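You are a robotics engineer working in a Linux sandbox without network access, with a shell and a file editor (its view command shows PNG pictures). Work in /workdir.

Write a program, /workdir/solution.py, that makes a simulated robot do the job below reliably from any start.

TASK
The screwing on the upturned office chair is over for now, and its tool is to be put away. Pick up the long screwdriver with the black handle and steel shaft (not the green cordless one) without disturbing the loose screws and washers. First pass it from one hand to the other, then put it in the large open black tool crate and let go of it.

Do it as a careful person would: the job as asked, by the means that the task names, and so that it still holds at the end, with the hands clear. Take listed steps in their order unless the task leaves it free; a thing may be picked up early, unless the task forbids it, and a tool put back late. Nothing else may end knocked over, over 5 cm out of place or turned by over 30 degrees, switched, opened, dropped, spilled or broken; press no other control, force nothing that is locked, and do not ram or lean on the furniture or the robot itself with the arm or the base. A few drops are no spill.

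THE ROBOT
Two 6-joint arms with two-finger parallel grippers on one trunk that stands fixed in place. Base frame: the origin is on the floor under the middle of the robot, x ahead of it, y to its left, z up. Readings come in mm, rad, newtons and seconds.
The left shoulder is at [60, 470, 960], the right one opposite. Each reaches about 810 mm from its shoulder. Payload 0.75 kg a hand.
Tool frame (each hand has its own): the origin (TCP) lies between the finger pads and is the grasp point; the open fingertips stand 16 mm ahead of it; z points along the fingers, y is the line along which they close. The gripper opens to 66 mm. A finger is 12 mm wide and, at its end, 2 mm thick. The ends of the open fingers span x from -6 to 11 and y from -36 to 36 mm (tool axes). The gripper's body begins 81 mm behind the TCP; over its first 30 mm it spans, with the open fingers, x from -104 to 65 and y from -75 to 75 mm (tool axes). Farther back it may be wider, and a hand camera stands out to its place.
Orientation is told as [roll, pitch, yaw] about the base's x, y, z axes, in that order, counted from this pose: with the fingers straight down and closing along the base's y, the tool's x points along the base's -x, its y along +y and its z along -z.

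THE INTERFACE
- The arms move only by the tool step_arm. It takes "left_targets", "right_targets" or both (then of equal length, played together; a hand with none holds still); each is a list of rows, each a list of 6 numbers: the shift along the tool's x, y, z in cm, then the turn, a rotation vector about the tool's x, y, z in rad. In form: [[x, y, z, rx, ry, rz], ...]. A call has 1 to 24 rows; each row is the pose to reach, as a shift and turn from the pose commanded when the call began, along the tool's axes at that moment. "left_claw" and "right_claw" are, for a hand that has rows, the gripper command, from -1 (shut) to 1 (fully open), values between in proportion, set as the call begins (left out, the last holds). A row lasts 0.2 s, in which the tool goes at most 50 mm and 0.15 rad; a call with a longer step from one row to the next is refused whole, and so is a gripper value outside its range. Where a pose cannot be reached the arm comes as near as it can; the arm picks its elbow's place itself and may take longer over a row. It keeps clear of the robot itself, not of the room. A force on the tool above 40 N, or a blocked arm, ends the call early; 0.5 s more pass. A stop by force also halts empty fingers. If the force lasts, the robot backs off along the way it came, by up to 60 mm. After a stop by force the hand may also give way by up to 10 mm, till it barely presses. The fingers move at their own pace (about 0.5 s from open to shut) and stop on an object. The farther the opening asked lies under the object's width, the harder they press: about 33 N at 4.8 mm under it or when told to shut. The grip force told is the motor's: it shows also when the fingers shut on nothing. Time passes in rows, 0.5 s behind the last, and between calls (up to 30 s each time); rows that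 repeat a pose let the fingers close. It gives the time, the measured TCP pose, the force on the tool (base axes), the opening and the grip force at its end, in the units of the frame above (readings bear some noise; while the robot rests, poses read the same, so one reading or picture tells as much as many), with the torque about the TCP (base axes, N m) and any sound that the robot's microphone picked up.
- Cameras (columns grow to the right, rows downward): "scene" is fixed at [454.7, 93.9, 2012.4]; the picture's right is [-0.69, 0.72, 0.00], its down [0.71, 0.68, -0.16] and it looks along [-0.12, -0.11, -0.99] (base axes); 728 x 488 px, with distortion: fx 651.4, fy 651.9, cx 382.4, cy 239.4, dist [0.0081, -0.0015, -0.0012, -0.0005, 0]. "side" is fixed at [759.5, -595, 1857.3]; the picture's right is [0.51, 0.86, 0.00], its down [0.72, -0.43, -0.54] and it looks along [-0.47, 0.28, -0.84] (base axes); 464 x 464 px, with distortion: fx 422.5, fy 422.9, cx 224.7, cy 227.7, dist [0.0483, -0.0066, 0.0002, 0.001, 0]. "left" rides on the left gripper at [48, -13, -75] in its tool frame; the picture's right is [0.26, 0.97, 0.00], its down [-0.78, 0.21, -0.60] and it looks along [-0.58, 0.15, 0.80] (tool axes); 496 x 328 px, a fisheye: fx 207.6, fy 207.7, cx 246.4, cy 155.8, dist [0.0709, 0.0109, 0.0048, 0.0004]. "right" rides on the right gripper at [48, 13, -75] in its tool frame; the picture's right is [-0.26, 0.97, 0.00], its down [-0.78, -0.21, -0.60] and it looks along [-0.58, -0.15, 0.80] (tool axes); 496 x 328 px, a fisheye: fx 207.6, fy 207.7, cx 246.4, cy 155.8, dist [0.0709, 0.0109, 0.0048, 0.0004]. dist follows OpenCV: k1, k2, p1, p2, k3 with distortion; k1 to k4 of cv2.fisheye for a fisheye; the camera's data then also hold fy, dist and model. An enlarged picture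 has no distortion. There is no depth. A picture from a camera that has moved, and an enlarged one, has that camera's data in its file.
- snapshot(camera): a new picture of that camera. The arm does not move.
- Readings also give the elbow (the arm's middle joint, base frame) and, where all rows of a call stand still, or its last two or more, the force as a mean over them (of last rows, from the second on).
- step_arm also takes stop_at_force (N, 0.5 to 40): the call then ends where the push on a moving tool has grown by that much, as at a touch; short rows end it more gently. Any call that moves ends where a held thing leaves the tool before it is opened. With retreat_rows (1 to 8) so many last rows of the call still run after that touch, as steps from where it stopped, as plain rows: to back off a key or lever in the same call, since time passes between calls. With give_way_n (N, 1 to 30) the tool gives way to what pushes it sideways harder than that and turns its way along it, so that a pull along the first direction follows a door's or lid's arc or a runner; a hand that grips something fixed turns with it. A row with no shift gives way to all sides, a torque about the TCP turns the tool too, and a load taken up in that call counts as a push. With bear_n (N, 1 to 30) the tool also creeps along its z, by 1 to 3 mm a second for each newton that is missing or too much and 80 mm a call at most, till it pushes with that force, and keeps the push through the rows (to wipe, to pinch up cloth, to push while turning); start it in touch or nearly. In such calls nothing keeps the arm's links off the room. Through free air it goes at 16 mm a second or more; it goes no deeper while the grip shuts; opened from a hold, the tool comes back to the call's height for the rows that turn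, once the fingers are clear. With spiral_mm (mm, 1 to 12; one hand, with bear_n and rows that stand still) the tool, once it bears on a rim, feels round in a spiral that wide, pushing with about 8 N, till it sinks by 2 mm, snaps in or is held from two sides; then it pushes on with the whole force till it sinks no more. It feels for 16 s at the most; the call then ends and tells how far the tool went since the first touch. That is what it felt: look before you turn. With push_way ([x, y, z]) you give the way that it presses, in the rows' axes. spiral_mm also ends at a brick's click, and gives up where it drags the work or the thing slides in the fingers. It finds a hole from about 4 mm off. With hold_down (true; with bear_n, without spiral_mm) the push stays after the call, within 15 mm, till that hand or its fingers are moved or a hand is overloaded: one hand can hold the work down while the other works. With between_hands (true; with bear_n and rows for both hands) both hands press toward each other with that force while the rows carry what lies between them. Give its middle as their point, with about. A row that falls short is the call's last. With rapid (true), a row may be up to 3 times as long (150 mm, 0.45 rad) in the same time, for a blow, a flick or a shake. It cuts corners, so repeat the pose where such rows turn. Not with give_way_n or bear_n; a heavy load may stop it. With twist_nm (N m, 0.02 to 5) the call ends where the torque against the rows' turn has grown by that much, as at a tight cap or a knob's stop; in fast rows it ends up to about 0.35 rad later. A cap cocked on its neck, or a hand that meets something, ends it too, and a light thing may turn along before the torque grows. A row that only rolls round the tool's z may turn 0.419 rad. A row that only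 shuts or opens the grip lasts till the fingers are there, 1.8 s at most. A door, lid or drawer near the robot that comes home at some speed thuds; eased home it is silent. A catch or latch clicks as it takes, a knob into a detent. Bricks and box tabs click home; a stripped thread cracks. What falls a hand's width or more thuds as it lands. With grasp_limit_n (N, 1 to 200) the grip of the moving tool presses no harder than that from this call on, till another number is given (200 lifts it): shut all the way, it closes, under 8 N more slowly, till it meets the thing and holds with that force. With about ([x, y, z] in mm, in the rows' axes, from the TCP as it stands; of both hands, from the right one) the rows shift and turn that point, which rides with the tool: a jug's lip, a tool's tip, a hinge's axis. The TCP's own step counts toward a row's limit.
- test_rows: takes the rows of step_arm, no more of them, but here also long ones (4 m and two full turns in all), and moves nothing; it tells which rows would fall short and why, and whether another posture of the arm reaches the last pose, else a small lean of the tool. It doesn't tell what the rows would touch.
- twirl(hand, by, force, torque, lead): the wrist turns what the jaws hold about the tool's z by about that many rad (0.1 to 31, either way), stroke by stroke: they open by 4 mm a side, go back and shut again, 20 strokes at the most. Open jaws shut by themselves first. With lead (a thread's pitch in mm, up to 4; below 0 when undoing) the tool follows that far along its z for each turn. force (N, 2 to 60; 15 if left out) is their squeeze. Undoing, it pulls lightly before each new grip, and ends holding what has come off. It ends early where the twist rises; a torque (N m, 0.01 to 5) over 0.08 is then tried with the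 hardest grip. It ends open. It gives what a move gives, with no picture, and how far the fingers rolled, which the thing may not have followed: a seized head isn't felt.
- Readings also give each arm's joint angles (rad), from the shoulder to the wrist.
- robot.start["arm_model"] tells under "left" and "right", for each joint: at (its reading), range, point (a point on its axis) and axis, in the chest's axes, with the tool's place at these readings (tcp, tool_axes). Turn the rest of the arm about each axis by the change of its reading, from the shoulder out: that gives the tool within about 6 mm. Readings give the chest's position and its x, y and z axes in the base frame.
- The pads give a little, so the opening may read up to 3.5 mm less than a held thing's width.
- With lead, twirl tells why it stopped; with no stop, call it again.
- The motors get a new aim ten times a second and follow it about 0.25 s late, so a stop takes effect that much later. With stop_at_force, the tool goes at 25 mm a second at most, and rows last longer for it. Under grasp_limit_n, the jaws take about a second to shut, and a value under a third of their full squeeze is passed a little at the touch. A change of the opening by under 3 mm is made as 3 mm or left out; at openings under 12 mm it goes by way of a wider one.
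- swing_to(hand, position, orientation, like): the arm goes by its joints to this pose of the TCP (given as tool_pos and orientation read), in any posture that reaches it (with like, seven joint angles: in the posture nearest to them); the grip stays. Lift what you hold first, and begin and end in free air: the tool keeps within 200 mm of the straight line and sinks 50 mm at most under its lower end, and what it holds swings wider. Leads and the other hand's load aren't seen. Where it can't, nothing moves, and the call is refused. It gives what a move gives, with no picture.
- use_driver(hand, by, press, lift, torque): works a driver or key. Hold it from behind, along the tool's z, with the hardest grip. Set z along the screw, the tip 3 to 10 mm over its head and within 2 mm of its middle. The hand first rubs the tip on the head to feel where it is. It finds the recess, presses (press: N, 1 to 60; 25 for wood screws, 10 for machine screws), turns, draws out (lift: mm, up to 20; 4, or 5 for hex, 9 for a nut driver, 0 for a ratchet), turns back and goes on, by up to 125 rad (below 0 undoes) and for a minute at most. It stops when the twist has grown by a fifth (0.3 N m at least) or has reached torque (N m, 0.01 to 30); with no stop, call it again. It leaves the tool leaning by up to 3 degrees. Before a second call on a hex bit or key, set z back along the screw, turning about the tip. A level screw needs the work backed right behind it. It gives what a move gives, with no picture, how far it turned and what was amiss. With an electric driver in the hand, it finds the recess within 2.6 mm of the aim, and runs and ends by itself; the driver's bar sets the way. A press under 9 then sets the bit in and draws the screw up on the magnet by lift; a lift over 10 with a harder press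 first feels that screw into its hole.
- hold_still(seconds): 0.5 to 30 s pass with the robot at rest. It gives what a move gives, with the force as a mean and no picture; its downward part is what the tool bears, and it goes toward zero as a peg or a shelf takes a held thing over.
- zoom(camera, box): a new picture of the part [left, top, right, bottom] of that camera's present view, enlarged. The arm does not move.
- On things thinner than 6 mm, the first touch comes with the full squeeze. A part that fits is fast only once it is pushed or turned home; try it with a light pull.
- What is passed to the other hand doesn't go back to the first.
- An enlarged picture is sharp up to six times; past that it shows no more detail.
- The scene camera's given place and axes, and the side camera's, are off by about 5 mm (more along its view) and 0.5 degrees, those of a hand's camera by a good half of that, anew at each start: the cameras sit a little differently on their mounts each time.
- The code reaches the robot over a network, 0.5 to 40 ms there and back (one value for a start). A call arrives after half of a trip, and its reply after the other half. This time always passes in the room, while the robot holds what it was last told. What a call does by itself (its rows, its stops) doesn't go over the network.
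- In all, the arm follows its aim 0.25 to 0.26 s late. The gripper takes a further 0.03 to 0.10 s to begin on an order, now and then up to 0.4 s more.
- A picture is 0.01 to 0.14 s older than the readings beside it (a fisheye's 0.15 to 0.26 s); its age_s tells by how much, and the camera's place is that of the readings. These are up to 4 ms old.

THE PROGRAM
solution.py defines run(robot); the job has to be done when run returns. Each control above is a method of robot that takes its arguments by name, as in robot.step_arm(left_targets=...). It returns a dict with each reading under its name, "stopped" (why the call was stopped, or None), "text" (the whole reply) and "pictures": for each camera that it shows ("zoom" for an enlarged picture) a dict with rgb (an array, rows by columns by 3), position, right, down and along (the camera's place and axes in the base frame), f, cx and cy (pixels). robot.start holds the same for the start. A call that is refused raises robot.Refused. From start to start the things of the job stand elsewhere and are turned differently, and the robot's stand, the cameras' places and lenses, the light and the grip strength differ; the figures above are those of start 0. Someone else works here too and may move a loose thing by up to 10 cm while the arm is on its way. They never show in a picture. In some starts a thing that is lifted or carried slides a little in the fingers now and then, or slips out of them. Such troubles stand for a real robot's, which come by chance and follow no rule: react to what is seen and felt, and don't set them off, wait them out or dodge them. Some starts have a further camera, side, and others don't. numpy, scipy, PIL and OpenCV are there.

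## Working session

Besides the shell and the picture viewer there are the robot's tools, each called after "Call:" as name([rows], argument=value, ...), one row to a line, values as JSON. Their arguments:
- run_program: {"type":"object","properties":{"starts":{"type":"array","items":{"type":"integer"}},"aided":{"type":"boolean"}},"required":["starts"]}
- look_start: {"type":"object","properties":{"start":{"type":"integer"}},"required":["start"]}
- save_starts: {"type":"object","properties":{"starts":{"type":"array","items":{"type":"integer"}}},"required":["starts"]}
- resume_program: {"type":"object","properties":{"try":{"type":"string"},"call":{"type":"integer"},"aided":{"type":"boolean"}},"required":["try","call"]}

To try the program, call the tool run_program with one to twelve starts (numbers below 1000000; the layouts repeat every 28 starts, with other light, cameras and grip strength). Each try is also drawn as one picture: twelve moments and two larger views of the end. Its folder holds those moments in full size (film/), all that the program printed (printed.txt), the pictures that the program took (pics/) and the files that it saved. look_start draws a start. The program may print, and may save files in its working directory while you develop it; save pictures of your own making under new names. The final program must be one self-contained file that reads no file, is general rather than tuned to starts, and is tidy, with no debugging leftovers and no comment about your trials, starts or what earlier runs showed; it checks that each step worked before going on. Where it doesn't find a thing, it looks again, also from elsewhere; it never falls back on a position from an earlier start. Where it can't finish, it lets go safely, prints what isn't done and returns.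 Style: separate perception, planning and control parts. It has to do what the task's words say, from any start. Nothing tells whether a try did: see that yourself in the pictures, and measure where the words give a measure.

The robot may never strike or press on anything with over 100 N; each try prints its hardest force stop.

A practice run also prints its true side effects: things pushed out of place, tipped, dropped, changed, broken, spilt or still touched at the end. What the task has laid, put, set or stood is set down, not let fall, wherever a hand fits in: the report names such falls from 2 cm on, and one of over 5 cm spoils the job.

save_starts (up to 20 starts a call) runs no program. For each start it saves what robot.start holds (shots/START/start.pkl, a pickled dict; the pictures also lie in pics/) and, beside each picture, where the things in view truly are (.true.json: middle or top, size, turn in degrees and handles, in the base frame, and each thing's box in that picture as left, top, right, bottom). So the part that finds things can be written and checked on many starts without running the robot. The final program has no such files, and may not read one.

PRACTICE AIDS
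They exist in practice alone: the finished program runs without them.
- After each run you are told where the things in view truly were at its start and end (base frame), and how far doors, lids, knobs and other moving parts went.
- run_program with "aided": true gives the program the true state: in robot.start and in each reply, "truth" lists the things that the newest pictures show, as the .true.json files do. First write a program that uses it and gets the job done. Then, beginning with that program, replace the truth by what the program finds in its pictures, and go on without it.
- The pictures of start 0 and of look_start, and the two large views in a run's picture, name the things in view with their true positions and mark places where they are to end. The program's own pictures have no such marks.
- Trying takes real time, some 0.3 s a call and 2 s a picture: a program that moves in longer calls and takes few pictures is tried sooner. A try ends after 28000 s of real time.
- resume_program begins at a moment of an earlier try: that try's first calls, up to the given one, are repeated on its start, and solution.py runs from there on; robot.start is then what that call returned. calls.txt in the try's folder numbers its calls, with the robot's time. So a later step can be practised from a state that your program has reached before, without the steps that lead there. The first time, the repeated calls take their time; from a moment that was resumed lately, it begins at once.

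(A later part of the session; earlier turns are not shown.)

Call:
run_program(starts=[3006,3007,3008,3009,3010,3011,3012,3013,3014,3015,3016,3017], aided=false)

```text
start 3006: the program ran to its end; ended at 131 s after 62 calls; force stops 0; side effects: none; picture: runs/023_start3006/film.png
truly, at the start (base frame, mm): black screwdriver middle [693.0, -320.0, 838.0], turned -147.0 degrees; open tool crate middle [362.0, 129.0, 800.0], turned -77.0 degrees; castor middle [647.0, -4.0, 1269.0], turned -90.0 degrees; wheels of the front left castor middle [647.0, -6.0, 1282.0], turned to -0.0 degrees (shut 0.0, open 360.0)
truly, at the end (base frame, mm): black screwdriver middle [367.0, 130.0, 767.0], turned 16.0 degrees; open tool crate middle [362.0, 129.0, 800.0], turned -77.0 degrees; cross-head screw middle [563.0, 450.0, 758.0], turned -82.0 degrees; cross-head screw middle [563.0, 492.0, 758.0], turned -114.0 degrees; cross-head screw middle [568.0, 474.0, 758.0], turned -126.0 degrees; cross-head screw middle [573.0, 425.0, 758.0], turned 174.0 degrees; scrap of clear wrapping film middle [616.0, -375.0, 830.0], its own corners [[596.0, -338.0, 825.0], [586.0, -406.0, 825.0], [635.0, -409.0, 825.0], [644.0, -350.0, 825.0]], 87% lying open; red screw tray middle [580.0, 460.0, 762.0], turned -90.0 degrees; cross-head screw middle [592.0, 469.0, 758.0], turned 140.0 degrees; cross-head screw middle [601.0, 427.0, 758.0], turned -54.0 degrees; washer middle [568.0, 580.0, 755.0], turned -90.0 degrees; castor middle [596.0, -365.0, 1268.0], turned -90.0 degrees; wheels of the front right castor middle [596.0, -367.0, 1282.0], turned to -0.0 degrees (shut 0.0, open 360.0); washer middle [592.0, 578.0, 755.0], turned -90.0 degrees; washer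 middle [585.0, 601.0, 755.0], turned -90.0 degrees; blue washer tray middle [580.0, 620.0, 762.0], turned -90.0 degrees
truly, parts that move: wheels of the front left castor turns from 0 (shut) to 360 (open) degrees: -0 at the start, -0 to -0 on the way, -0 at the end; wheels of the front right castor turns from 0 (shut) to 360 (open) degrees: -0 at the start, -0 to -0 on the way, -0 at the end; left bench drawer slides from 0 (shut) to 330 (open) mm: 0 at the start, 0 to 0 on the way, 0 at the end; tilt tension knob turns from 0 (shut) to 1080 (open) degrees: 360 at the start, 360 to 360 on the way, 360 at the end; front right plate thread slides from 0 (shut) to 0 (open) mm: -0 at the start, -0 to -0 on the way, -0 at the end; tilt housing turns from 0 (shut) to 14 (open) degrees: -0 at the start, -0 to -0 on the way, -0 at the end; front left plate thread slides from 0 (shut) to 0 (open) mm: -0 at the start, -0 to -0 on the way, -0 at the end; right bench drawer slides from 0 (shut) to 330 (open) mm: 0 at the start, 0 to 0 on the way, 0 at the end
Done: the screwdriver was passed to the other hand and lies in the crate.

start 3007: the program ran to its end; ended at 137 s after 64 calls; force stops 0; side effects: none; picture: runs/023_start3007/film.png
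truly, at the start (base frame, mm): black screwdriver middle [643.0, -320.0, 838.0], turned -147.0 degrees; open tool crate middle [334.0, 99.0, 800.0], turned 79.0 degrees; castor middle [546.0, -365.0, 1269.0], turned -90.0 degrees; wheels of the front right castor middle [546.0, -367.0, 1282.0], turned to -0.0 degrees (shut 0.0, open 360.0); castor middle [597.0, -4.0, 1269.0], turned -90.0 degrees; wheels of the front left castor middle [597.0, -6.0, 1282.0], turned to -0.0 degrees (shut 0.0, open 360.0); long cross-head screw middle [656.0, -158.0, 829.0], turned -37.0 degrees; cross-head screw middle [708.0, -10.0, 815.0], turned -90.0 degrees; right bench drawer middle [385.0, -71.0, 623.0], slid to 0.0 (shut 0.0, open 330.0); cross-head screw middle [654.0, -181.0, 829.0], turned -62.0 degrees; cross-head screw middle [665.0, -187.0, 829.0], turned -78.0 degrees
truly, at the end (base frame, mm): black screwdriver middle [338.0, 117.0, 767.0], turned 172.0 degrees; open tool crate middle [334.0, 99.0, 800.0], turned 79.0 degrees; cross-head screw middle [513.0, 450.0, 758.0], turned -82.0 degrees; scrap of clear wrapping film middle [566.0, -375.0, 830.0], its own corners [[546.0, -338.0, 825.0], [536.0, -407.0, 825.0], [585.0, -409.0, 825.0], [594.0, -351.0, 825.0]], 87% lying open; cross-head screw middle [513.0, 492.0, 758.0], turned -114.0 degrees; cross-head screw middle [518.0, 474.0, 758.0], turned -126.0 degrees; cross-head screw middle [524.0, 424.0, 758.0], turned 174.0 degrees; red screw tray middle [530.0, 460.0, 762.0], turned -90.0 degrees; cross-head screw middle [542.0, 468.0, 758.0], turned 140.0 degrees; cross-head screw middle [551.0, 427.0, 758.0], turned -54.0 degrees; washer middle [518.0, 579.0, 755.0], turned -90.0 degrees; castor middle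 [546.0, -365.0, 1268.0], turned -90.0 degrees; wheels of the front right castor middle [546.0, -367.0, 1282.0], turned to 0.0 degrees (shut 0.0, open 360.0); washer middle [513.0, 606.0, 755.0], turned -90.0 degrees; washer middle [508.0, 627.0, 755.0], turned -90.0 degrees; cross-head screw middle [615.0, -415.0, 815.0], turned -90.0 degrees
truly, parts that move: wheels of the front right castor turns from 0 (shut) to 360 (open) degrees: -0 at the start, -0 to -0 on the way, 0 at the end; wheels of the front left castor turns from 0 (shut) to 360 (open) degrees: -0 at the start, -0 to -0 on the way, 0 at the end; right bench drawer slides from 0 (shut) to 330 (open) mm: 0 at the start, 0 to 0 on the way, 0 at the end; tilt tension knob turns from 0 (shut) to 1080 (open) degrees: 360 at the start, 360 to 360 on the way, 360 at the end; front right plate thread slides from 0 (shut) to 0 (open) mm: -0 at the start, -0 to -0 on the way, -0 at the end; tilt housing turns from 0 (shut) to 14 (open) degrees: -0 at the start, -0 to -0 on the way, -0 at the end; front left plate thread slides from 0 (shut) to 0 (open) mm: -0 at the start, -0 to -0 on the way, -0 at the end; left front armrest thread slides from 0 (shut) to 0 (open) mm: -0 at the start, -0 to -0 on the way, -0 at the end
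Done: the screwdriver was passed to the other hand and lies in the crate.

start 3008: the program ran to its end; ended at 133 s after 66 calls; force stops 0; side effects: none; picture: runs/023_start3008/film.png
truly, at the start (base frame, mm): black screwdriver middle [693.0, -370.0, 838.0], turned -147.0 degrees; open tool crate middle [370.0, 76.0, 800.0], turned -84.0 degrees; front right castor socket middle [596.0, -399.0, 1230.0], turned to 0.0 degrees (shut 0.0, open 360.0); castor middle [596.0, -415.0, 1269.0], turned -90.0 degrees; wheels of the front right castor middle [596.0, -417.0, 1282.0], turned to -0.0 degrees (shut 0.0, open 360.0); scrap of clear wrapping film middle [616.0, -425.0, 830.0], its own corners [[596.0, -388.0, 825.0], [586.0, -456.0, 825.0], [635.0, -459.0, 825.0], [644.0, -400.0, 825.0]], 87% lying open; cross-head screw middle [665.0, -465.0, 815.0], turned -90.0 degrees; cross-head screw middle [704.0, -231.0, 829.0], turned -62.0 degrees; cross-head screw middle [715.0, -237.0, 829.0], turned -77.0 degrees; washer middle [719.0, -249.0, 826.0], turned -90.0 degrees; long cross-head screw middle [706.0, -208.0, 829.0], turned -37.0 degrees; castor middle [647.0, -54.0, 1269.0], turned -90.0 degrees; wheels of the front left castor middle [647.0, -56.0, 1282.0], turned to -0.0 degrees (shut 0.0, open 360.0); tilt tension knob middle [790.0, -246.0, 911.0], turned to 360.0 degrees (shut 0.0, open 1080.0)
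truly, at the end (base frame, mm): black screwdriver middle [375.0, 64.0, 769.0], turned 11.0 degrees; open tool crate middle [370.0, 76.0, 800.0], turned -84.0 degrees; cross-head screw middle [563.0, 442.0, 758.0], turned -114.0 degrees; cross-head screw middle [563.0, 400.0, 758.0], turned -82.0 degrees; scrap of clear wrapping film middle [616.0, -425.0, 830.0], its own corners [[596.0, -388.0, 825.0], [586.0, -456.0, 825.0], [635.0, -459.0, 825.0], [644.0, -400.0, 825.0]], 87% lying open; cross-head screw middle [568.0, 424.0, 758.0], turned -126.0 degrees; front right castor socket middle [596.0, -399.0, 1230.0], turned to 0.0 degrees (shut 0.0, open 360.0); cross-head screw middle [573.0, 375.0, 758.0], turned 174.0 degrees; red screw tray middle [580.0, 410.0, 762.0], turned -90.0 degrees; washer middle [568.0, 530.0, 755.0], turned -90.0 degrees; cross-head screw middle [592.0, 419.0, 758.0], turned 140.0 degrees; castor middle [596.0, -415.0, 1268.0], turned -90.0 degrees; cross-head screw middle [601.0, 377.0, 758.0], turned -54.0 degrees; blue washer tray middle [580.0, 570.0, 762.0], turned -90.0 degrees; wheels of the front right castor middle [596.0, -417.0, 1282.0], turned to -0.0 degrees (shut 0.0, open 360.0); left bench drawer middle [435.0, 496.0, 623.0], slid to 0.0 (shut 0.0, open 330.0)
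truly, parts that move: front right castor socket turns from 0 (shut) to 360 (open) degrees: 0 at the start, 0 to 0 on the way, 0 at the end; wheels of the front right castor turns from 0 (shut) to 360 (open) degrees: -0 at the start, -0 to -0 on the way, -0 at the end; wheels of the front left castor turns from 0 (shut) to 360 (open) degrees: -0 at the start, -0 to -0 on the way, -0 at the end; tilt tension knob turns from 0 (shut) to 1080 (open) degrees: 360 at the start, 360 to 360 on the way, 360 at the end; left bench drawer slides from 0 (shut) to 330 (open) mm: 0 at the start, 0 to 0 on the way, 0 at the end; front right plate thread slides from 0 (shut) to 0 (open) mm: -0 at the start, -0 to -0 on the way, -0 at the end; tilt housing turns from 0 (shut) to 14 (open) degrees: -0 at the start, -0 to -0 on the way, -0 at the end; front left plate thread slides from 0 (shut) to 0 (open) mm: -0 at the start, -0 to -0 on the way, -0 at the end
Done: the screwdriver was passed to the other hand and lies in the crate.

start 3009: the program ran to its end; ended at 141 s after 69 calls; force stops 0; side effects: none; picture: runs/023_start3009/film.png
truly, at the start (base frame, mm): black screwdriver middle [693.0, -320.0, 838.0], turned -147.0 degrees; open tool crate middle [337.0, 209.0, 800.0], turned 90.0 degrees; castor middle [647.0, -4.0, 1269.0], turned -90.0 degrees
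truly, at the end (base frame, mm): black screwdriver middle [319.0, 193.0, 769.0], turned 2.0 degrees; open tool crate middle [337.0, 209.0, 800.0], turned 90.0 degrees; cross-head screw middle [573.0, 425.0, 758.0], turned 174.0 degrees; scrap of clear wrapping film middle [616.0, -375.0, 830.0], its own corners [[596.0, -338.0, 825.0], [586.0, -406.0, 825.0], [635.0, -409.0, 825.0], [644.0, -350.0, 825.0]], 87% lying open; red screw tray middle [580.0, 460.0, 762.0], turned -90.0 degrees; castor middle [596.0, -365.0, 1268.0], turned -90.0 degrees; wheels of the front right castor middle [596.0, -367.0, 1282.0], turned to -0.0 degrees (shut 0.0, open 360.0); left bench drawer middle [435.0, 546.0, 623.0], slid to 0.0 (shut 0.0, open 330.0); cross-head screw middle [665.0, -415.0, 815.0], turned -90.0 degrees
truly, parts that move: wheels of the front right castor turns from 0 (shut) to 360 (open) degrees: -0 at the start, -0 to -0 on the way, -0 at the end; left bench drawer slides from 0 (shut) to 330 (open) mm: 0 at the start, 0 to 0 on the way, 0 at the end; tilt tension knob turns from 0 (shut) to 1080 (open) degrees: 360 at the start, 360 to 360 on the way, 360 at the end; front right plate thread slides from 0 (shut) to 0 (open) mm: -0 at the start, -0 to -0 on the way, -0 at the end; tilt housing turns from 0 (shut) to 14 (open) degrees: -0 at the start, -0 to -0 on the way, -0 at the end; front left plate thread slides from 0 (shut) to 0 (open) mm: -0 at the start, -0 to -0 on the way, -0 at the end; right bench drawer slides from 0 (shut) to 330 (open) mm: 0 at the start, 0 to 0 on the way, 0 at the end; wheels of the front left castor turns from 0 (shut) to 360 (open) degrees: -0 at the start, -0 to -0 on the way, -0 at the end
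Done: the screwdriver was passed to the other hand and lies in the crate.

start 3010: the program ran to its end; ended at 136 s after 66 calls; force stops 0; side effects: none; picture: runs/023_start3010/film.png
truly, at the start (base frame, mm): black screwdriver middle [693.0, -320.0, 838.0], turned -147.0 degrees; open tool crate middle [321.0, 29.0, 800.0], turned -91.0 degrees; castor middle [596.0, -365.0, 1269.0], turned -90.0 degrees; wheels of the front right castor middle [596.0, -367.0, 1282.0], turned to -0.0 degrees (shut 0.0, open 360.0); castor middle [647.0, -4.0, 1269.0], turned -90.0 degrees; wheels of the front left castor middle [647.0, -6.0, 1282.0], turned to -0.0 degrees (shut 0.0, open 360.0); scrap of clear wrapping film middle [616.0, -375.0, 830.0], its own corners [[596.0, -338.0, 825.0], [586.0, -407.0, 825.0], [635.0, -409.0, 825.0], [644.0, -351.0, 825.0]], 87% lying open; right bench drawer middle [435.0, -71.0, 623.0], slid to 0.0 (shut 0.0, open 330.0)
truly, at the end (base frame, mm): black screwdriver middle [318.0, 26.0, 769.0], turned -178.0 degrees; open tool crate middle [321.0, 29.0, 800.0], turned -91.0 degrees; cross-head screw middle [563.0, 450.0, 758.0], turned -82.0 degrees; cross-head screw middle [563.0, 492.0, 758.0], turned -114.0 degrees; cross-head screw middle [568.0, 474.0, 758.0], turned -126.0 degrees; cross-head screw middle [574.0, 424.0, 758.0], turned 174.0 degrees; scrap of clear wrapping film middle [616.0, -375.0, 830.0], its own corners [[596.0, -338.0, 825.0], [586.0, -407.0, 825.0], [635.0, -409.0, 825.0], [644.0, -351.0, 825.0]], 87% lying open; red screw tray middle [580.0, 460.0, 762.0], turned -90.0 degrees; cross-head screw middle [592.0, 468.0, 758.0], turned 140.0 degrees; washer middle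 [568.0, 579.0, 755.0], turned -90.0 degrees; cross-head screw middle [601.0, 427.0, 758.0], turned -54.0 degrees; washer middle [563.0, 606.0, 755.0], turned -90.0 degrees; washer middle [558.0, 627.0, 755.0], turned -90.0 degrees; castor middle [596.0, -365.0, 1268.0], turned -90.0 degrees; wheels of the front right castor middle [596.0, -367.0, 1282.0], turned to -0.0 degrees (shut 0.0, open 360.0); washer middle [592.0, 578.0, 755.0], turned -90.0 degrees
truly, parts that move: wheels of the front right castor turns from 0 (shut) to 360 (open) degrees: -0 at the start, -0 to -0 on the way, -0 at the end; wheels of the front left castor turns from 0 (shut) to 360 (open) degrees: -0 at the start, -0 to -0 on the way, -0 at the end; right bench drawer slides from 0 (shut) to 330 (open) mm: 0 at the start, 0 to 0 on the way, 0 at the end; front right plate thread slides from 0 (shut) to 0 (open) mm: -0 at the start, -0 to -0 on the way, -0 at the end; tilt tension knob turns from 0 (shut) to 1080 (open) degrees: 360 at the start, 360 to 360 on the way, 360 at the end; tilt housing turns from 0 (shut) to 14 (open) degrees: -0 at the start, -0 to -0 on the way, -0 at the end; front left plate thread slides from 0 (shut) to 0 (open) mm: -0 at the start, -0 to -0 on the way, -0 at the end; left bench drawer slides from 0 (shut) to 330 (open) mm: 0 at the start, 0 to 0 on the way, 0 at the end
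Done: the screwdriver was passed to the other hand and lies in the crate.

start 3011: the program ran to its end; ended at 135 s after 65 calls; force stops 0; side effects: none; picture: runs/023_start3011/film.png
truly, at the start (base frame, mm): black screwdriver middle [593.0, -320.0, 838.0], turned -147.0 degrees; open tool crate middle [325.0, 238.0, 800.0], turned -84.0 degrees; castor middle [547.0, -4.0, 1269.0], turned -90.0 degrees; wheels of the front left castor middle [547.0, -6.0, 1282.0], turned to -0.0 degrees (shut 0.0, open 360.0); wheels of the front right castor middle [496.0, -367.0, 1282.0], turned to -0.0 degrees (shut 0.0, open 360.0)
truly, at the end (base frame, mm): black screwdriver middle [329.0, 240.0, 767.0], turned 8.0 degrees; open tool crate middle [325.0, 238.0, 800.0], turned -84.0 degrees; scrap of clear wrapping film middle [516.0, -375.0, 830.0], its own corners [[496.0, -338.0, 825.0], [486.0, -407.0, 825.0], [535.0, -409.0, 825.0], [544.0, -351.0, 825.0]], 87% lying open; cross-head screw middle [463.0, 450.0, 758.0], turned -82.0 degrees; cross-head screw middle [463.0, 492.0, 758.0], turned -114.0 degrees; cross-head screw middle [468.0, 474.0, 758.0], turned -126.0 degrees; cross-head screw middle [474.0, 424.0, 758.0], turned 174.0 degrees; red screw tray middle [480.0, 460.0, 762.0], turned -90.0 degrees; cross-head screw middle [492.0, 468.0, 758.0], turned 140.0 degrees; cross-head screw middle [501.0, 427.0, 758.0], turned -54.0 degrees; washer middle [468.0, 579.0, 755.0], turned -90.0 degrees; cross-head screw middle [565.0, -415.0, 815.0], turned -90.0 degrees; castor middle [496.0, -365.0, 1268.0], turned -90.0 degrees; wheels of the front right castor middle [496.0, -367.0, 1282.0], turned to -0.0 degrees (shut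 0.0, open 360.0); washer middle [463.0, 606.0, 755.0], turned -90.0 degrees; washer middle [492.0, 578.0, 755.0], turned -90.0 degrees
truly, parts that move: wheels of the front left castor turns from 0 (shut) to 360 (open) degrees: -0 at the start, -0 to -0 on the way, 0 at the end; wheels of the front right castor turns from 0 (shut) to 360 (open) degrees: -0 at the start, -0 to -0 on the way, -0 at the end; tilt tension knob turns from 0 (shut) to 1080 (open) degrees: 360 at the start, 360 to 360 on the way, 360 at the end; front right plate thread slides from 0 (shut) to 0 (open) mm: -0 at the start, -0 to -0 on the way, -0 at the end; tilt housing turns from 0 (shut) to 14 (open) degrees: -0 at the start, -0 to -0 on the way, -0 at the end; front left plate thread slides from 0 (shut) to 0 (open) mm: -0 at the start, -0 to -0 on the way, -0 at the end; left front armrest thread slides from 0 (shut) to 0 (open) mm: -0 at the start, -0 to -0 on the way, -0 at the end; driver bit turns from 0 (shut) to 360 (open) degrees: 0 at the start, 0 to 0 on the way, 0 at the end
Done: the screwdriver was passed to the other hand and lies in the crate.

start 3012: the program ran to its end; ended at 137 s after 64 calls; force stops 0; side effects: none; picture: runs/023_start3012/film.png
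truly, at the start (base frame, mm): black screwdriver middle [593.0, -320.0, 838.0], turned -147.0 degrees; open tool crate middle [343.0, 173.0, 800.0], turned -86.0 degrees; castor middle [547.0, -4.0, 1269.0], turned -90.0 degrees; wheels of the front left castor middle [547.0, -6.0, 1282.0], turned to -0.0 degrees (shut 0.0, open 360.0); cross-head screw middle [658.0, -10.0, 815.0], turned -90.0 degrees; long cross-head screw middle [606.0, -158.0, 829.0], turned -37.0 degrees
truly, at the end (base frame, mm): black screwdriver middle [343.0, 166.0, 767.0], turned 3.0 degrees; open tool crate middle [343.0, 173.0, 800.0], turned -86.0 degrees; scrap of clear wrapping film middle [516.0, -375.0, 830.0], its own corners [[496.0, -338.0, 825.0], [486.0, -407.0, 825.0], [535.0, -409.0, 825.0], [544.0, -351.0, 825.0]], 87% lying open; cross-head screw middle [463.0, 450.0, 758.0], turned -82.0 degrees; cross-head screw middle [463.0, 492.0, 758.0], turned -114.0 degrees; cross-head screw middle [468.0, 474.0, 758.0], turned -126.0 degrees; cross-head screw middle [474.0, 424.0, 758.0], turned 174.0 degrees; red screw tray middle [480.0, 460.0, 762.0], turned -90.0 degrees; cross-head screw middle [492.0, 468.0, 758.0], turned 140.0 degrees; cross-head screw middle [501.0, 427.0, 758.0], turned -54.0 degrees; washer middle [468.0, 579.0, 755.0], turned -90.0 degrees; cross-head screw middle [565.0, -415.0, 815.0], turned -90.0 degrees; castor middle [496.0, -365.0, 1268.0], turned -90.0 degrees; washer middle [463.0, 606.0, 755.0], turned -90.0 degrees; wheels of the front right castor middle [496.0, -367.0, 1282.0], turned to -0.0 degrees (shut 0.0, open 360.0); washer middle [492.0, 578.0, 755.0], turned -90.0 degrees
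truly, parts that move: wheels of the front left castor turns from 0 (shut) to 360 (open) degrees: -0 at the start, -0 to -0 on the way, -0 at the end; wheels of the front right castor turns from 0 (shut) to 360 (open) degrees: -0 at the start, -0 to -0 on the way, -0 at the end; tilt tension knob turns from 0 (shut) to 1080 (open) degrees: 360 at the start, 360 to 360 on the way, 360 at the end; front right plate thread slides from 0 (shut) to 0 (open) mm: -0 at the start, -0 to -0 on the way, -0 at the end; tilt housing turns from 0 (shut) to 14 (open) degrees: -0 at the start, -0 to -0 on the way, -0 at the end; front left plate thread slides from 0 (shut) to 0 (open) mm: -0 at the start, -0 to -0 on the way, -0 at the end; driver bit turns from 0 (shut) to 360 (open) degrees: 0 at the start, 0 to 0 on the way, 0 at the end
Done: the screwdriver was passed to the other hand and lies in the crate.

start 3013: the program ran to its end; ended at 136 s after 67 calls; force stops 0; side effects: none; picture: runs/023_start3013/film.png
truly, at the start (base frame, mm): black screwdriver middle [693.0, -370.0, 838.0], turned -147.0 degrees; open tool crate middle [416.0, 34.0, 800.0], turned -91.0 degrees; castor middle [647.0, -54.0, 1269.0], turned -90.0 degrees; wheels of the front left castor middle [647.0, -56.0, 1282.0], turned to -0.0 degrees (shut 0.0, open 360.0)
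truly, at the end (base frame, mm): black screwdriver middle [412.0, 54.0, 767.0], turned 2.0 degrees; open tool crate middle [416.0, 34.0, 800.0], turned -91.0 degrees; cross-head screw middle [563.0, 442.0, 758.0], turned -114.0 degrees; cross-head screw middle [563.0, 400.0, 758.0], turned -82.0 degrees; cross-head screw middle [568.0, 424.0, 758.0], turned -126.0 degrees; scrap of clear wrapping film middle [616.0, -425.0, 830.0], its own corners [[596.0, -388.0, 825.0], [586.0, -457.0, 825.0], [635.0, -459.0, 825.0], [644.0, -401.0, 825.0]], 87% lying open; front right castor socket middle [596.0, -399.0, 1230.0], turned to 0.0 degrees (shut 0.0, open 360.0); cross-head screw middle [574.0, 374.0, 758.0], turned 174.0 degrees; red screw tray middle [580.0, 410.0, 762.0], turned -90.0 degrees; washer middle [568.0, 529.0, 755.0], turned -90.0 degrees; washer middle [563.0, 556.0, 755.0], turned -90.0 degrees; cross-head screw middle [592.0, 418.0, 758.0], turned 140.0 degrees; washer middle [558.0, 577.0, 755.0], turned -90.0 degrees; cross-head screw middle [601.0, 377.0, 758.0], turned -54.0 degrees; washer middle [592.0, 528.0, 755.0], turned -90.0 degrees; washer middle [585.0, 551.0, 755.0], turned -90.0 degrees
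truly, parts that move: wheels of the front left castor turns from 0 (shut) to 360 (open) degrees: -0 at the start, -0 to -0 on the way, -0 at the end; wheels of the front right castor turns from 0 (shut) to 360 (open) degrees: -0 at the start, -0 to -0 on the way, -0 at the end; front right castor socket turns from 0 (shut) to 360 (open) degrees: 0 at the start, 0 to 0 on the way, 0 at the end; tilt tension knob turns from 0 (shut) to 1080 (open) degrees: 360 at the start, 360 to 360 on the way, 360 at the end; front right plate thread slides from 0 (shut) to 0 (open) mm: -0 at the start, -0 to -0 on the way, -0 at the end; tilt housing turns from 0 (shut) to 14 (open) degrees: -0 at the start, -0 to -0 on the way, -0 at the end; front left plate thread slides from 0 (shut) to 0 (open) mm: -0 at the start, -0 to -0 on the way, -0 at the end; right bench drawer slides from 0 (shut) to 330 (open) mm: 0 at the start, 0 to 0 on the way, 0 at the end
Done: the screwdriver was passed to the other hand and lies in the crate.

start 3014: the program ran to its end; ended at 133 s after 63 calls; force stops 0; side effects: none; picture: runs/023_start3014/film.png
truly, at the start (base frame, mm): black screwdriver middle [693.0, -370.0, 838.0], turned -147.0 degrees; open tool crate middle [371.0, 137.0, 800.0], turned -82.0 degrees; castor middle [647.0, -54.0, 1269.0], turned -90.0 degrees; wheels of the front left castor middle [647.0, -56.0, 1282.0], turned to -0.0 degrees (shut 0.0, open 360.0)
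truly, at the end (base frame, mm): black screwdriver middle [374.0, 130.0, 769.0], turned 13.0 degrees; open tool crate middle [371.0, 137.0, 800.0], turned -82.0 degrees; cross-head screw middle [563.0, 400.0, 758.0], turned -82.0 degrees; scrap of clear wrapping film middle [616.0, -425.0, 830.0], its own corners [[596.0, -388.0, 825.0], [586.0, -456.0, 825.0], [635.0, -459.0, 825.0], [644.0, -400.0, 825.0]], 87% lying open; cross-head screw middle [573.0, 375.0, 758.0], turned 174.0 degrees; red screw tray middle [580.0, 410.0, 762.0], turned -90.0 degrees; cross-head screw middle [601.0, 377.0, 758.0], turned -54.0 degrees; castor middle [596.0, -415.0, 1268.0], turned -90.0 degrees; left bench drawer middle [435.0, 496.0, 623.0], slid to 0.0 (shut 0.0, open 330.0); wheels of the front right castor middle [596.0, -417.0, 1282.0], turned to -0.0 degrees (shut 0.0, open 360.0); cross-head screw middle [665.0, -465.0, 815.0], turned -90.0 degrees
truly, parts that move: wheels of the front left castor turns from 0 (shut) to 360 (open) degrees: -0 at the start, -0 to -0 on the way, -0 at the end; wheels of the front right castor turns from 0 (shut) to 360 (open) degrees: -0 at the start, -0 to -0 on the way, -0 at the end; left bench drawer slides from 0 (shut) to 330 (open) mm: 0 at the start, 0 to 0 on the way, 0 at the end; tilt tension knob turns from 0 (shut) to 1080 (open) degrees: 360 at the start, 360 to 360 on the way, 360 at the end; front right plate thread slides from 0 (shut) to 0 (open) mm: -0 at the start, -0 to -0 on the way, -0 at the end; tilt housing turns from 0 (shut) to 14 (open) degrees: -0 at the start, -0 to -0 on the way, -0 at the end; front left plate thread slides from 0 (shut) to 0 (open) mm: -0 at the start, -0 to -0 on the way, -0 at the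 end; right bench drawer slides from 0 (shut) to 330 (open) mm: 0 at the start, 0 to 0 on the way, 0 at the end
Done: the screwdriver was passed to the other hand and lies in the crate.

start 3015: the program ran to its end; ended at 132 s after 63 calls; force stops 0; side effects: none; picture: runs/023_start3015/film.png
truly, at the start (base frame, mm): black screwdriver middle [693.0, -370.0, 838.0], turned -147.0 degrees; open tool crate middle [363.0, 139.0, 800.0], turned -76.0 degrees; castor middle [647.0, -54.0, 1269.0], turned -90.0 degrees; wheels of the front left castor middle [647.0, -56.0, 1282.0], turned to -0.0 degrees (shut 0.0, open 360.0)
truly, at the end (base frame, mm): black screwdriver middle [372.0, 142.0, 769.0], turned 20.0 degrees; open tool crate middle [363.0, 139.0, 800.0], turned -76.0 degrees; cross-head screw middle [563.0, 442.0, 758.0], turned -114.0 degrees; cross-head screw middle [563.0, 400.0, 758.0], turned -82.0 degrees; scrap of clear wrapping film middle [616.0, -425.0, 830.0], its own corners [[596.0, -388.0, 825.0], [586.0, -456.0, 825.0], [635.0, -459.0, 825.0], [644.0, -400.0, 825.0]], 87% lying open; cross-head screw middle [568.0, 424.0, 758.0], turned -126.0 degrees; front right castor socket middle [596.0, -399.0, 1230.0], turned to 0.0 degrees (shut 0.0, open 360.0); cross-head screw middle [573.0, 375.0, 758.0], turned 174.0 degrees; red screw tray middle [580.0, 410.0, 762.0], turned -90.0 degrees; cross-head screw middle [592.0, 419.0, 758.0], turned 140.0 degrees; cross-head screw middle [601.0, 377.0, 758.0], turned -54.0 degrees; castor middle [596.0, -415.0, 1268.0], turned -90.0 degrees; wheels of the front right castor middle [596.0, -417.0, 1282.0], turned to -0.0 degrees (shut 0.0, open 360.0); left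 bench drawer middle [435.0, 496.0, 623.0], slid to 0.0 (shut 0.0, open 330.0); cross-head screw middle [665.0, -465.0, 815.0], turned -90.0 degrees
truly, parts that move: wheels of the front left castor turns from 0 (shut) to 360 (open) degrees: -0 at the start, -0 to -0 on the way, -0 at the end; front right castor socket turns from 0 (shut) to 360 (open) degrees: 0 at the start, 0 to 0 on the way, 0 at the end; wheels of the front right castor turns from 0 (shut) to 360 (open) degrees: -0 at the start, -0 to -0 on the way, -0 at the end; left bench drawer slides from 0 (shut) to 330 (open) mm: 0 at the start, 0 to 0 on the way, 0 at the end; tilt tension knob turns from 0 (shut) to 1080 (open) degrees: 360 at the start, 360 to 360 on the way, 360 at the end; front right plate thread slides from 0 (shut) to 0 (open) mm: -0 at the start, -0 to -0 on the way, -0 at the end; tilt housing turns from 0 (shut) to 14 (open) degrees: -0 at the start, -0 to -0 on the way, -0 at the end; front left plate thread slides from 0 (shut) to 0 (open) mm: -0 at the start, -0 to -0 on the way, -0 at the end
Done: the screwdriver was passed to the other hand and lies in the crate.

start 3016: the program ran to its end; ended at 138 s after 66 calls; force stops 0; side effects: none; picture: runs/023_start3016/film.png
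truly, at the start (base frame, mm): black screwdriver middle [643.0, -370.0, 838.0], turned -147.0 degrees; open tool crate middle [316.0, 67.0, 800.0], turned 91.0 degrees; castor middle [597.0, -54.0, 1269.0], turned -90.0 degrees; wheels of the front left castor middle [597.0, -56.0, 1282.0], turned to -0.0 degrees (shut 0.0, open 360.0)
truly, at the end (base frame, mm): black screwdriver middle [309.0, 56.0, 767.0], turned 2.0 degrees; open tool crate middle [316.0, 67.0, 800.0], turned 91.0 degrees; scrap of clear wrapping film middle [566.0, -425.0, 830.0], its own corners [[546.0, -388.0, 825.0], [536.0, -456.0, 825.0], [585.0, -459.0, 825.0], [594.0, -400.0, 825.0]], 87% lying open; cross-head screw middle [513.0, 400.0, 758.0], turned -82.0 degrees; cross-head screw middle [523.0, 375.0, 758.0], turned 174.0 degrees; red screw tray middle [530.0, 410.0, 762.0], turned -90.0 degrees; cross-head screw middle [551.0, 377.0, 758.0], turned -54.0 degrees; castor middle [546.0, -415.0, 1268.0], turned -90.0 degrees; wheels of the front right castor middle [546.0, -417.0, 1282.0], turned to -0.0 degrees (shut 0.0, open 360.0); cross-head screw middle [615.0, -465.0, 815.0], turned -90.0 degrees; left bench drawer middle [385.0, 496.0, 623.0], slid to 0.0 (shut 0.0, open 330.0)
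truly, parts that move: wheels of the front left castor turns from 0 (shut) to 360 (open) degrees: -0 at the start, -0 to -0 on the way, -0 at the end; wheels of the front right castor turns from 0 (shut) to 360 (open) degrees: -0 at the start, -0 to -0 on the way, -0 at the end; left bench drawer slides from 0 (shut) to 330 (open) mm: 0 at the start, 0 to 0 on the way, 0 at the end; front right plate thread slides from 0 (shut) to 0 (open) mm: -0 at the start, -0 to -0 on the way, -0 at the end; tilt tension knob turns from 0 (shut) to 1080 (open) degrees: 360 at the start, 360 to 360 on the way, 360 at the end; tilt housing turns from 0 (shut) to 14 (open) degrees: -0 at the start, -0 to -0 on the way, -0 at the end; front left plate thread slides from 0 (shut) to 0 (open) mm: -0 at the start, -0 to -0 on the way, -0 at the end; right bench drawer slides from 0 (shut) to 330 (open) mm: 0 at the start, 0 to 0 on the way, 0 at the end
Done: the screwdriver was passed to the other hand and lies in the crate.

start 3017: the program ran to its end; ended at 140 s after 66 calls; force stops 0; side effects: none; picture: runs/023_start3017/film.png
truly, at the start (base frame, mm): black screwdriver middle [643.0, -320.0, 838.0], turned -147.0 degrees; open tool crate middle [360.0, 58.0, 800.0], turned 87.0 degrees; castor middle [597.0, -4.0, 1269.0], turned -90.0 degrees; wheels of the front left castor middle [597.0, -6.0, 1282.0], turned to -0.0 degrees (shut 0.0, open 360.0); long cross-head screw middle [656.0, -158.0, 829.0], turned -37.0 degrees; cross-head screw middle [708.0, -10.0, 815.0], turned -90.0 degrees; cross-head screw middle [654.0, -181.0, 829.0], turned -62.0 degrees; right bench drawer middle [385.0, -71.0, 623.0], slid to 0.0 (shut 0.0, open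 330.0); cross-head screw middle [665.0, -187.0, 829.0], turned -78.0 degrees; washer middle [669.0, -199.0, 826.0], turned -90.0 degrees
truly, at the end (base frame, mm): black screwdriver middle [353.0, 75.0, 769.0], turned -178.0 degrees; open tool crate middle [356.0, 59.0, 800.0], turned 87.0 degrees; cross-head screw middle [513.0, 450.0, 758.0], turned -82.0 degrees; scrap of clear wrapping film middle [566.0, -375.0, 830.0], its own corners [[546.0, -338.0, 825.0], [536.0, -407.0, 825.0], [585.0, -409.0, 825.0], [594.0, -351.0, 825.0]], 87% lying open; cross-head screw middle [513.0, 492.0, 758.0], turned -114.0 degrees; cross-head screw middle [518.0, 474.0, 758.0], turned -126.0 degrees; cross-head screw middle [524.0, 424.0, 758.0], turned 174.0 degrees; front right castor socket middle [546.0, -349.0, 1230.0], turned to 0.0 degrees (shut 0.0, open 360.0); red screw tray middle [530.0, 460.0, 762.0], turned -90.0 degrees; cross-head screw middle [542.0, 468.0, 758.0], turned 140.0 degrees; cross-head screw middle [551.0, 427.0, 758.0], turned -54.0 degrees; washer middle [518.0, 579.0, 755.0], turned -90.0 degrees; castor middle [546.0, -365.0, 1268.0], turned -90.0 degrees; washer middle [513.0, 606.0, 755.0], turned -90.0 degrees; wheels of the front right castor middle [546.0, -367.0, 1282.0], turned to -0.0 degrees (shut 0.0, open 360.0); washer middle [508.0, 627.0, 755.0], turned -90.0 degrees
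truly, parts that move: wheels of the front left castor turns from 0 (shut) to 360 (open) degrees: -0 at the start, -0 to -0 on the way, -0 at the end; right bench drawer slides from 0 (shut) to 330 (open) mm: 0 at the start, 0 to 0 on the way, 0 at the end; wheels of the front right castor turns from 0 (shut) to 360 (open) degrees: -0 at the start, -0 to -0 on the way, -0 at the end; front right castor socket turns from 0 (shut) to 360 (open) degrees: 0 at the start, 0 to 0 on the way, 0 at the end; tilt tension knob turns from 0 (shut) to 1080 (open) degrees: 360 at the start, 360 to 360 on the way, 360 at the end; front right plate thread slides from 0 (shut) to 0 (open) mm: -0 at the start, -0 to -0 on the way, -0 at the end; tilt housing turns from 0 (shut) to 14 (open) degrees: -0 at the start, -0 to -0 on the way, -0 at the end; front left plate thread slides from 0 (shut) to 0 (open) mm: -0 at the start, -0 to -0 on the way, -0 at the end
Done: the screwdriver was passed to the other hand and lies in the crate.
```

View /workdir/runs/023_start3017/film.png

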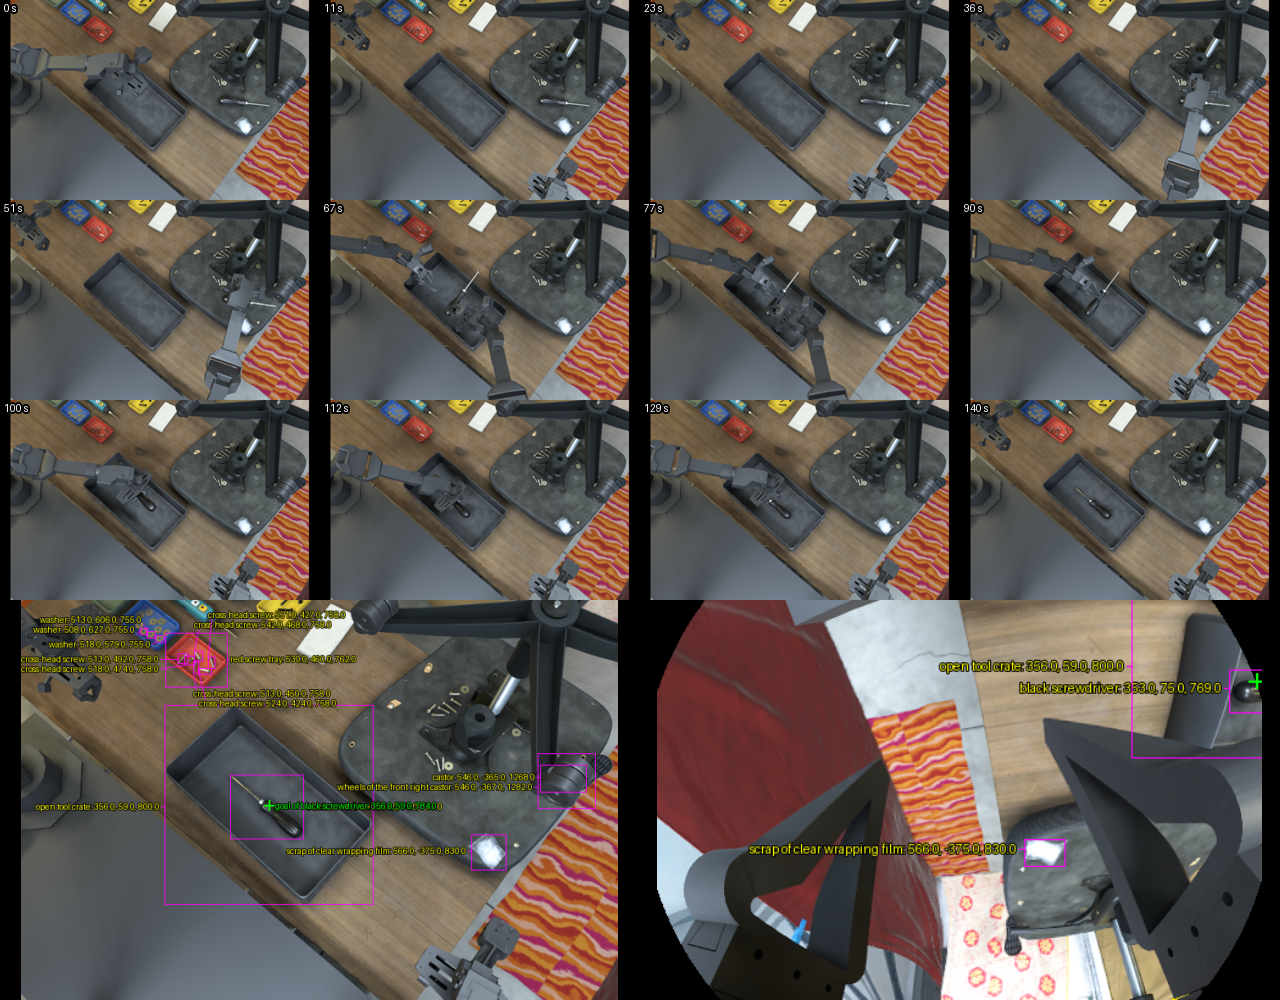

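```bash
cd /workdir && cmp solution.py dev/core.py && md5sum solution.py && cp solution.py dev/final_023.py && ls runs | tail -3
```

```text
2b4ab88f36a8d8a0b18afc2b1ad7bd41  solution.py
023_start3015
023_start3016
023_start3017
```

```bash
cd /workdir && md5sum solution.py dev/final_023.py && wc -l solution.py && grep -n -i -E "truth|open\(|pickle|imwrite|\.save\(|debug|fault" solution.py | head
```

```text
2b4ab88f36a8d8a0b18afc2b1ad7bd41  solution.py
2b4ab88f36a8d8a0b18afc2b1ad7bd41  dev/final_023.py
1229 solution.py
356:    rng, count = np.random.default_rng(0), len(sigma)
```

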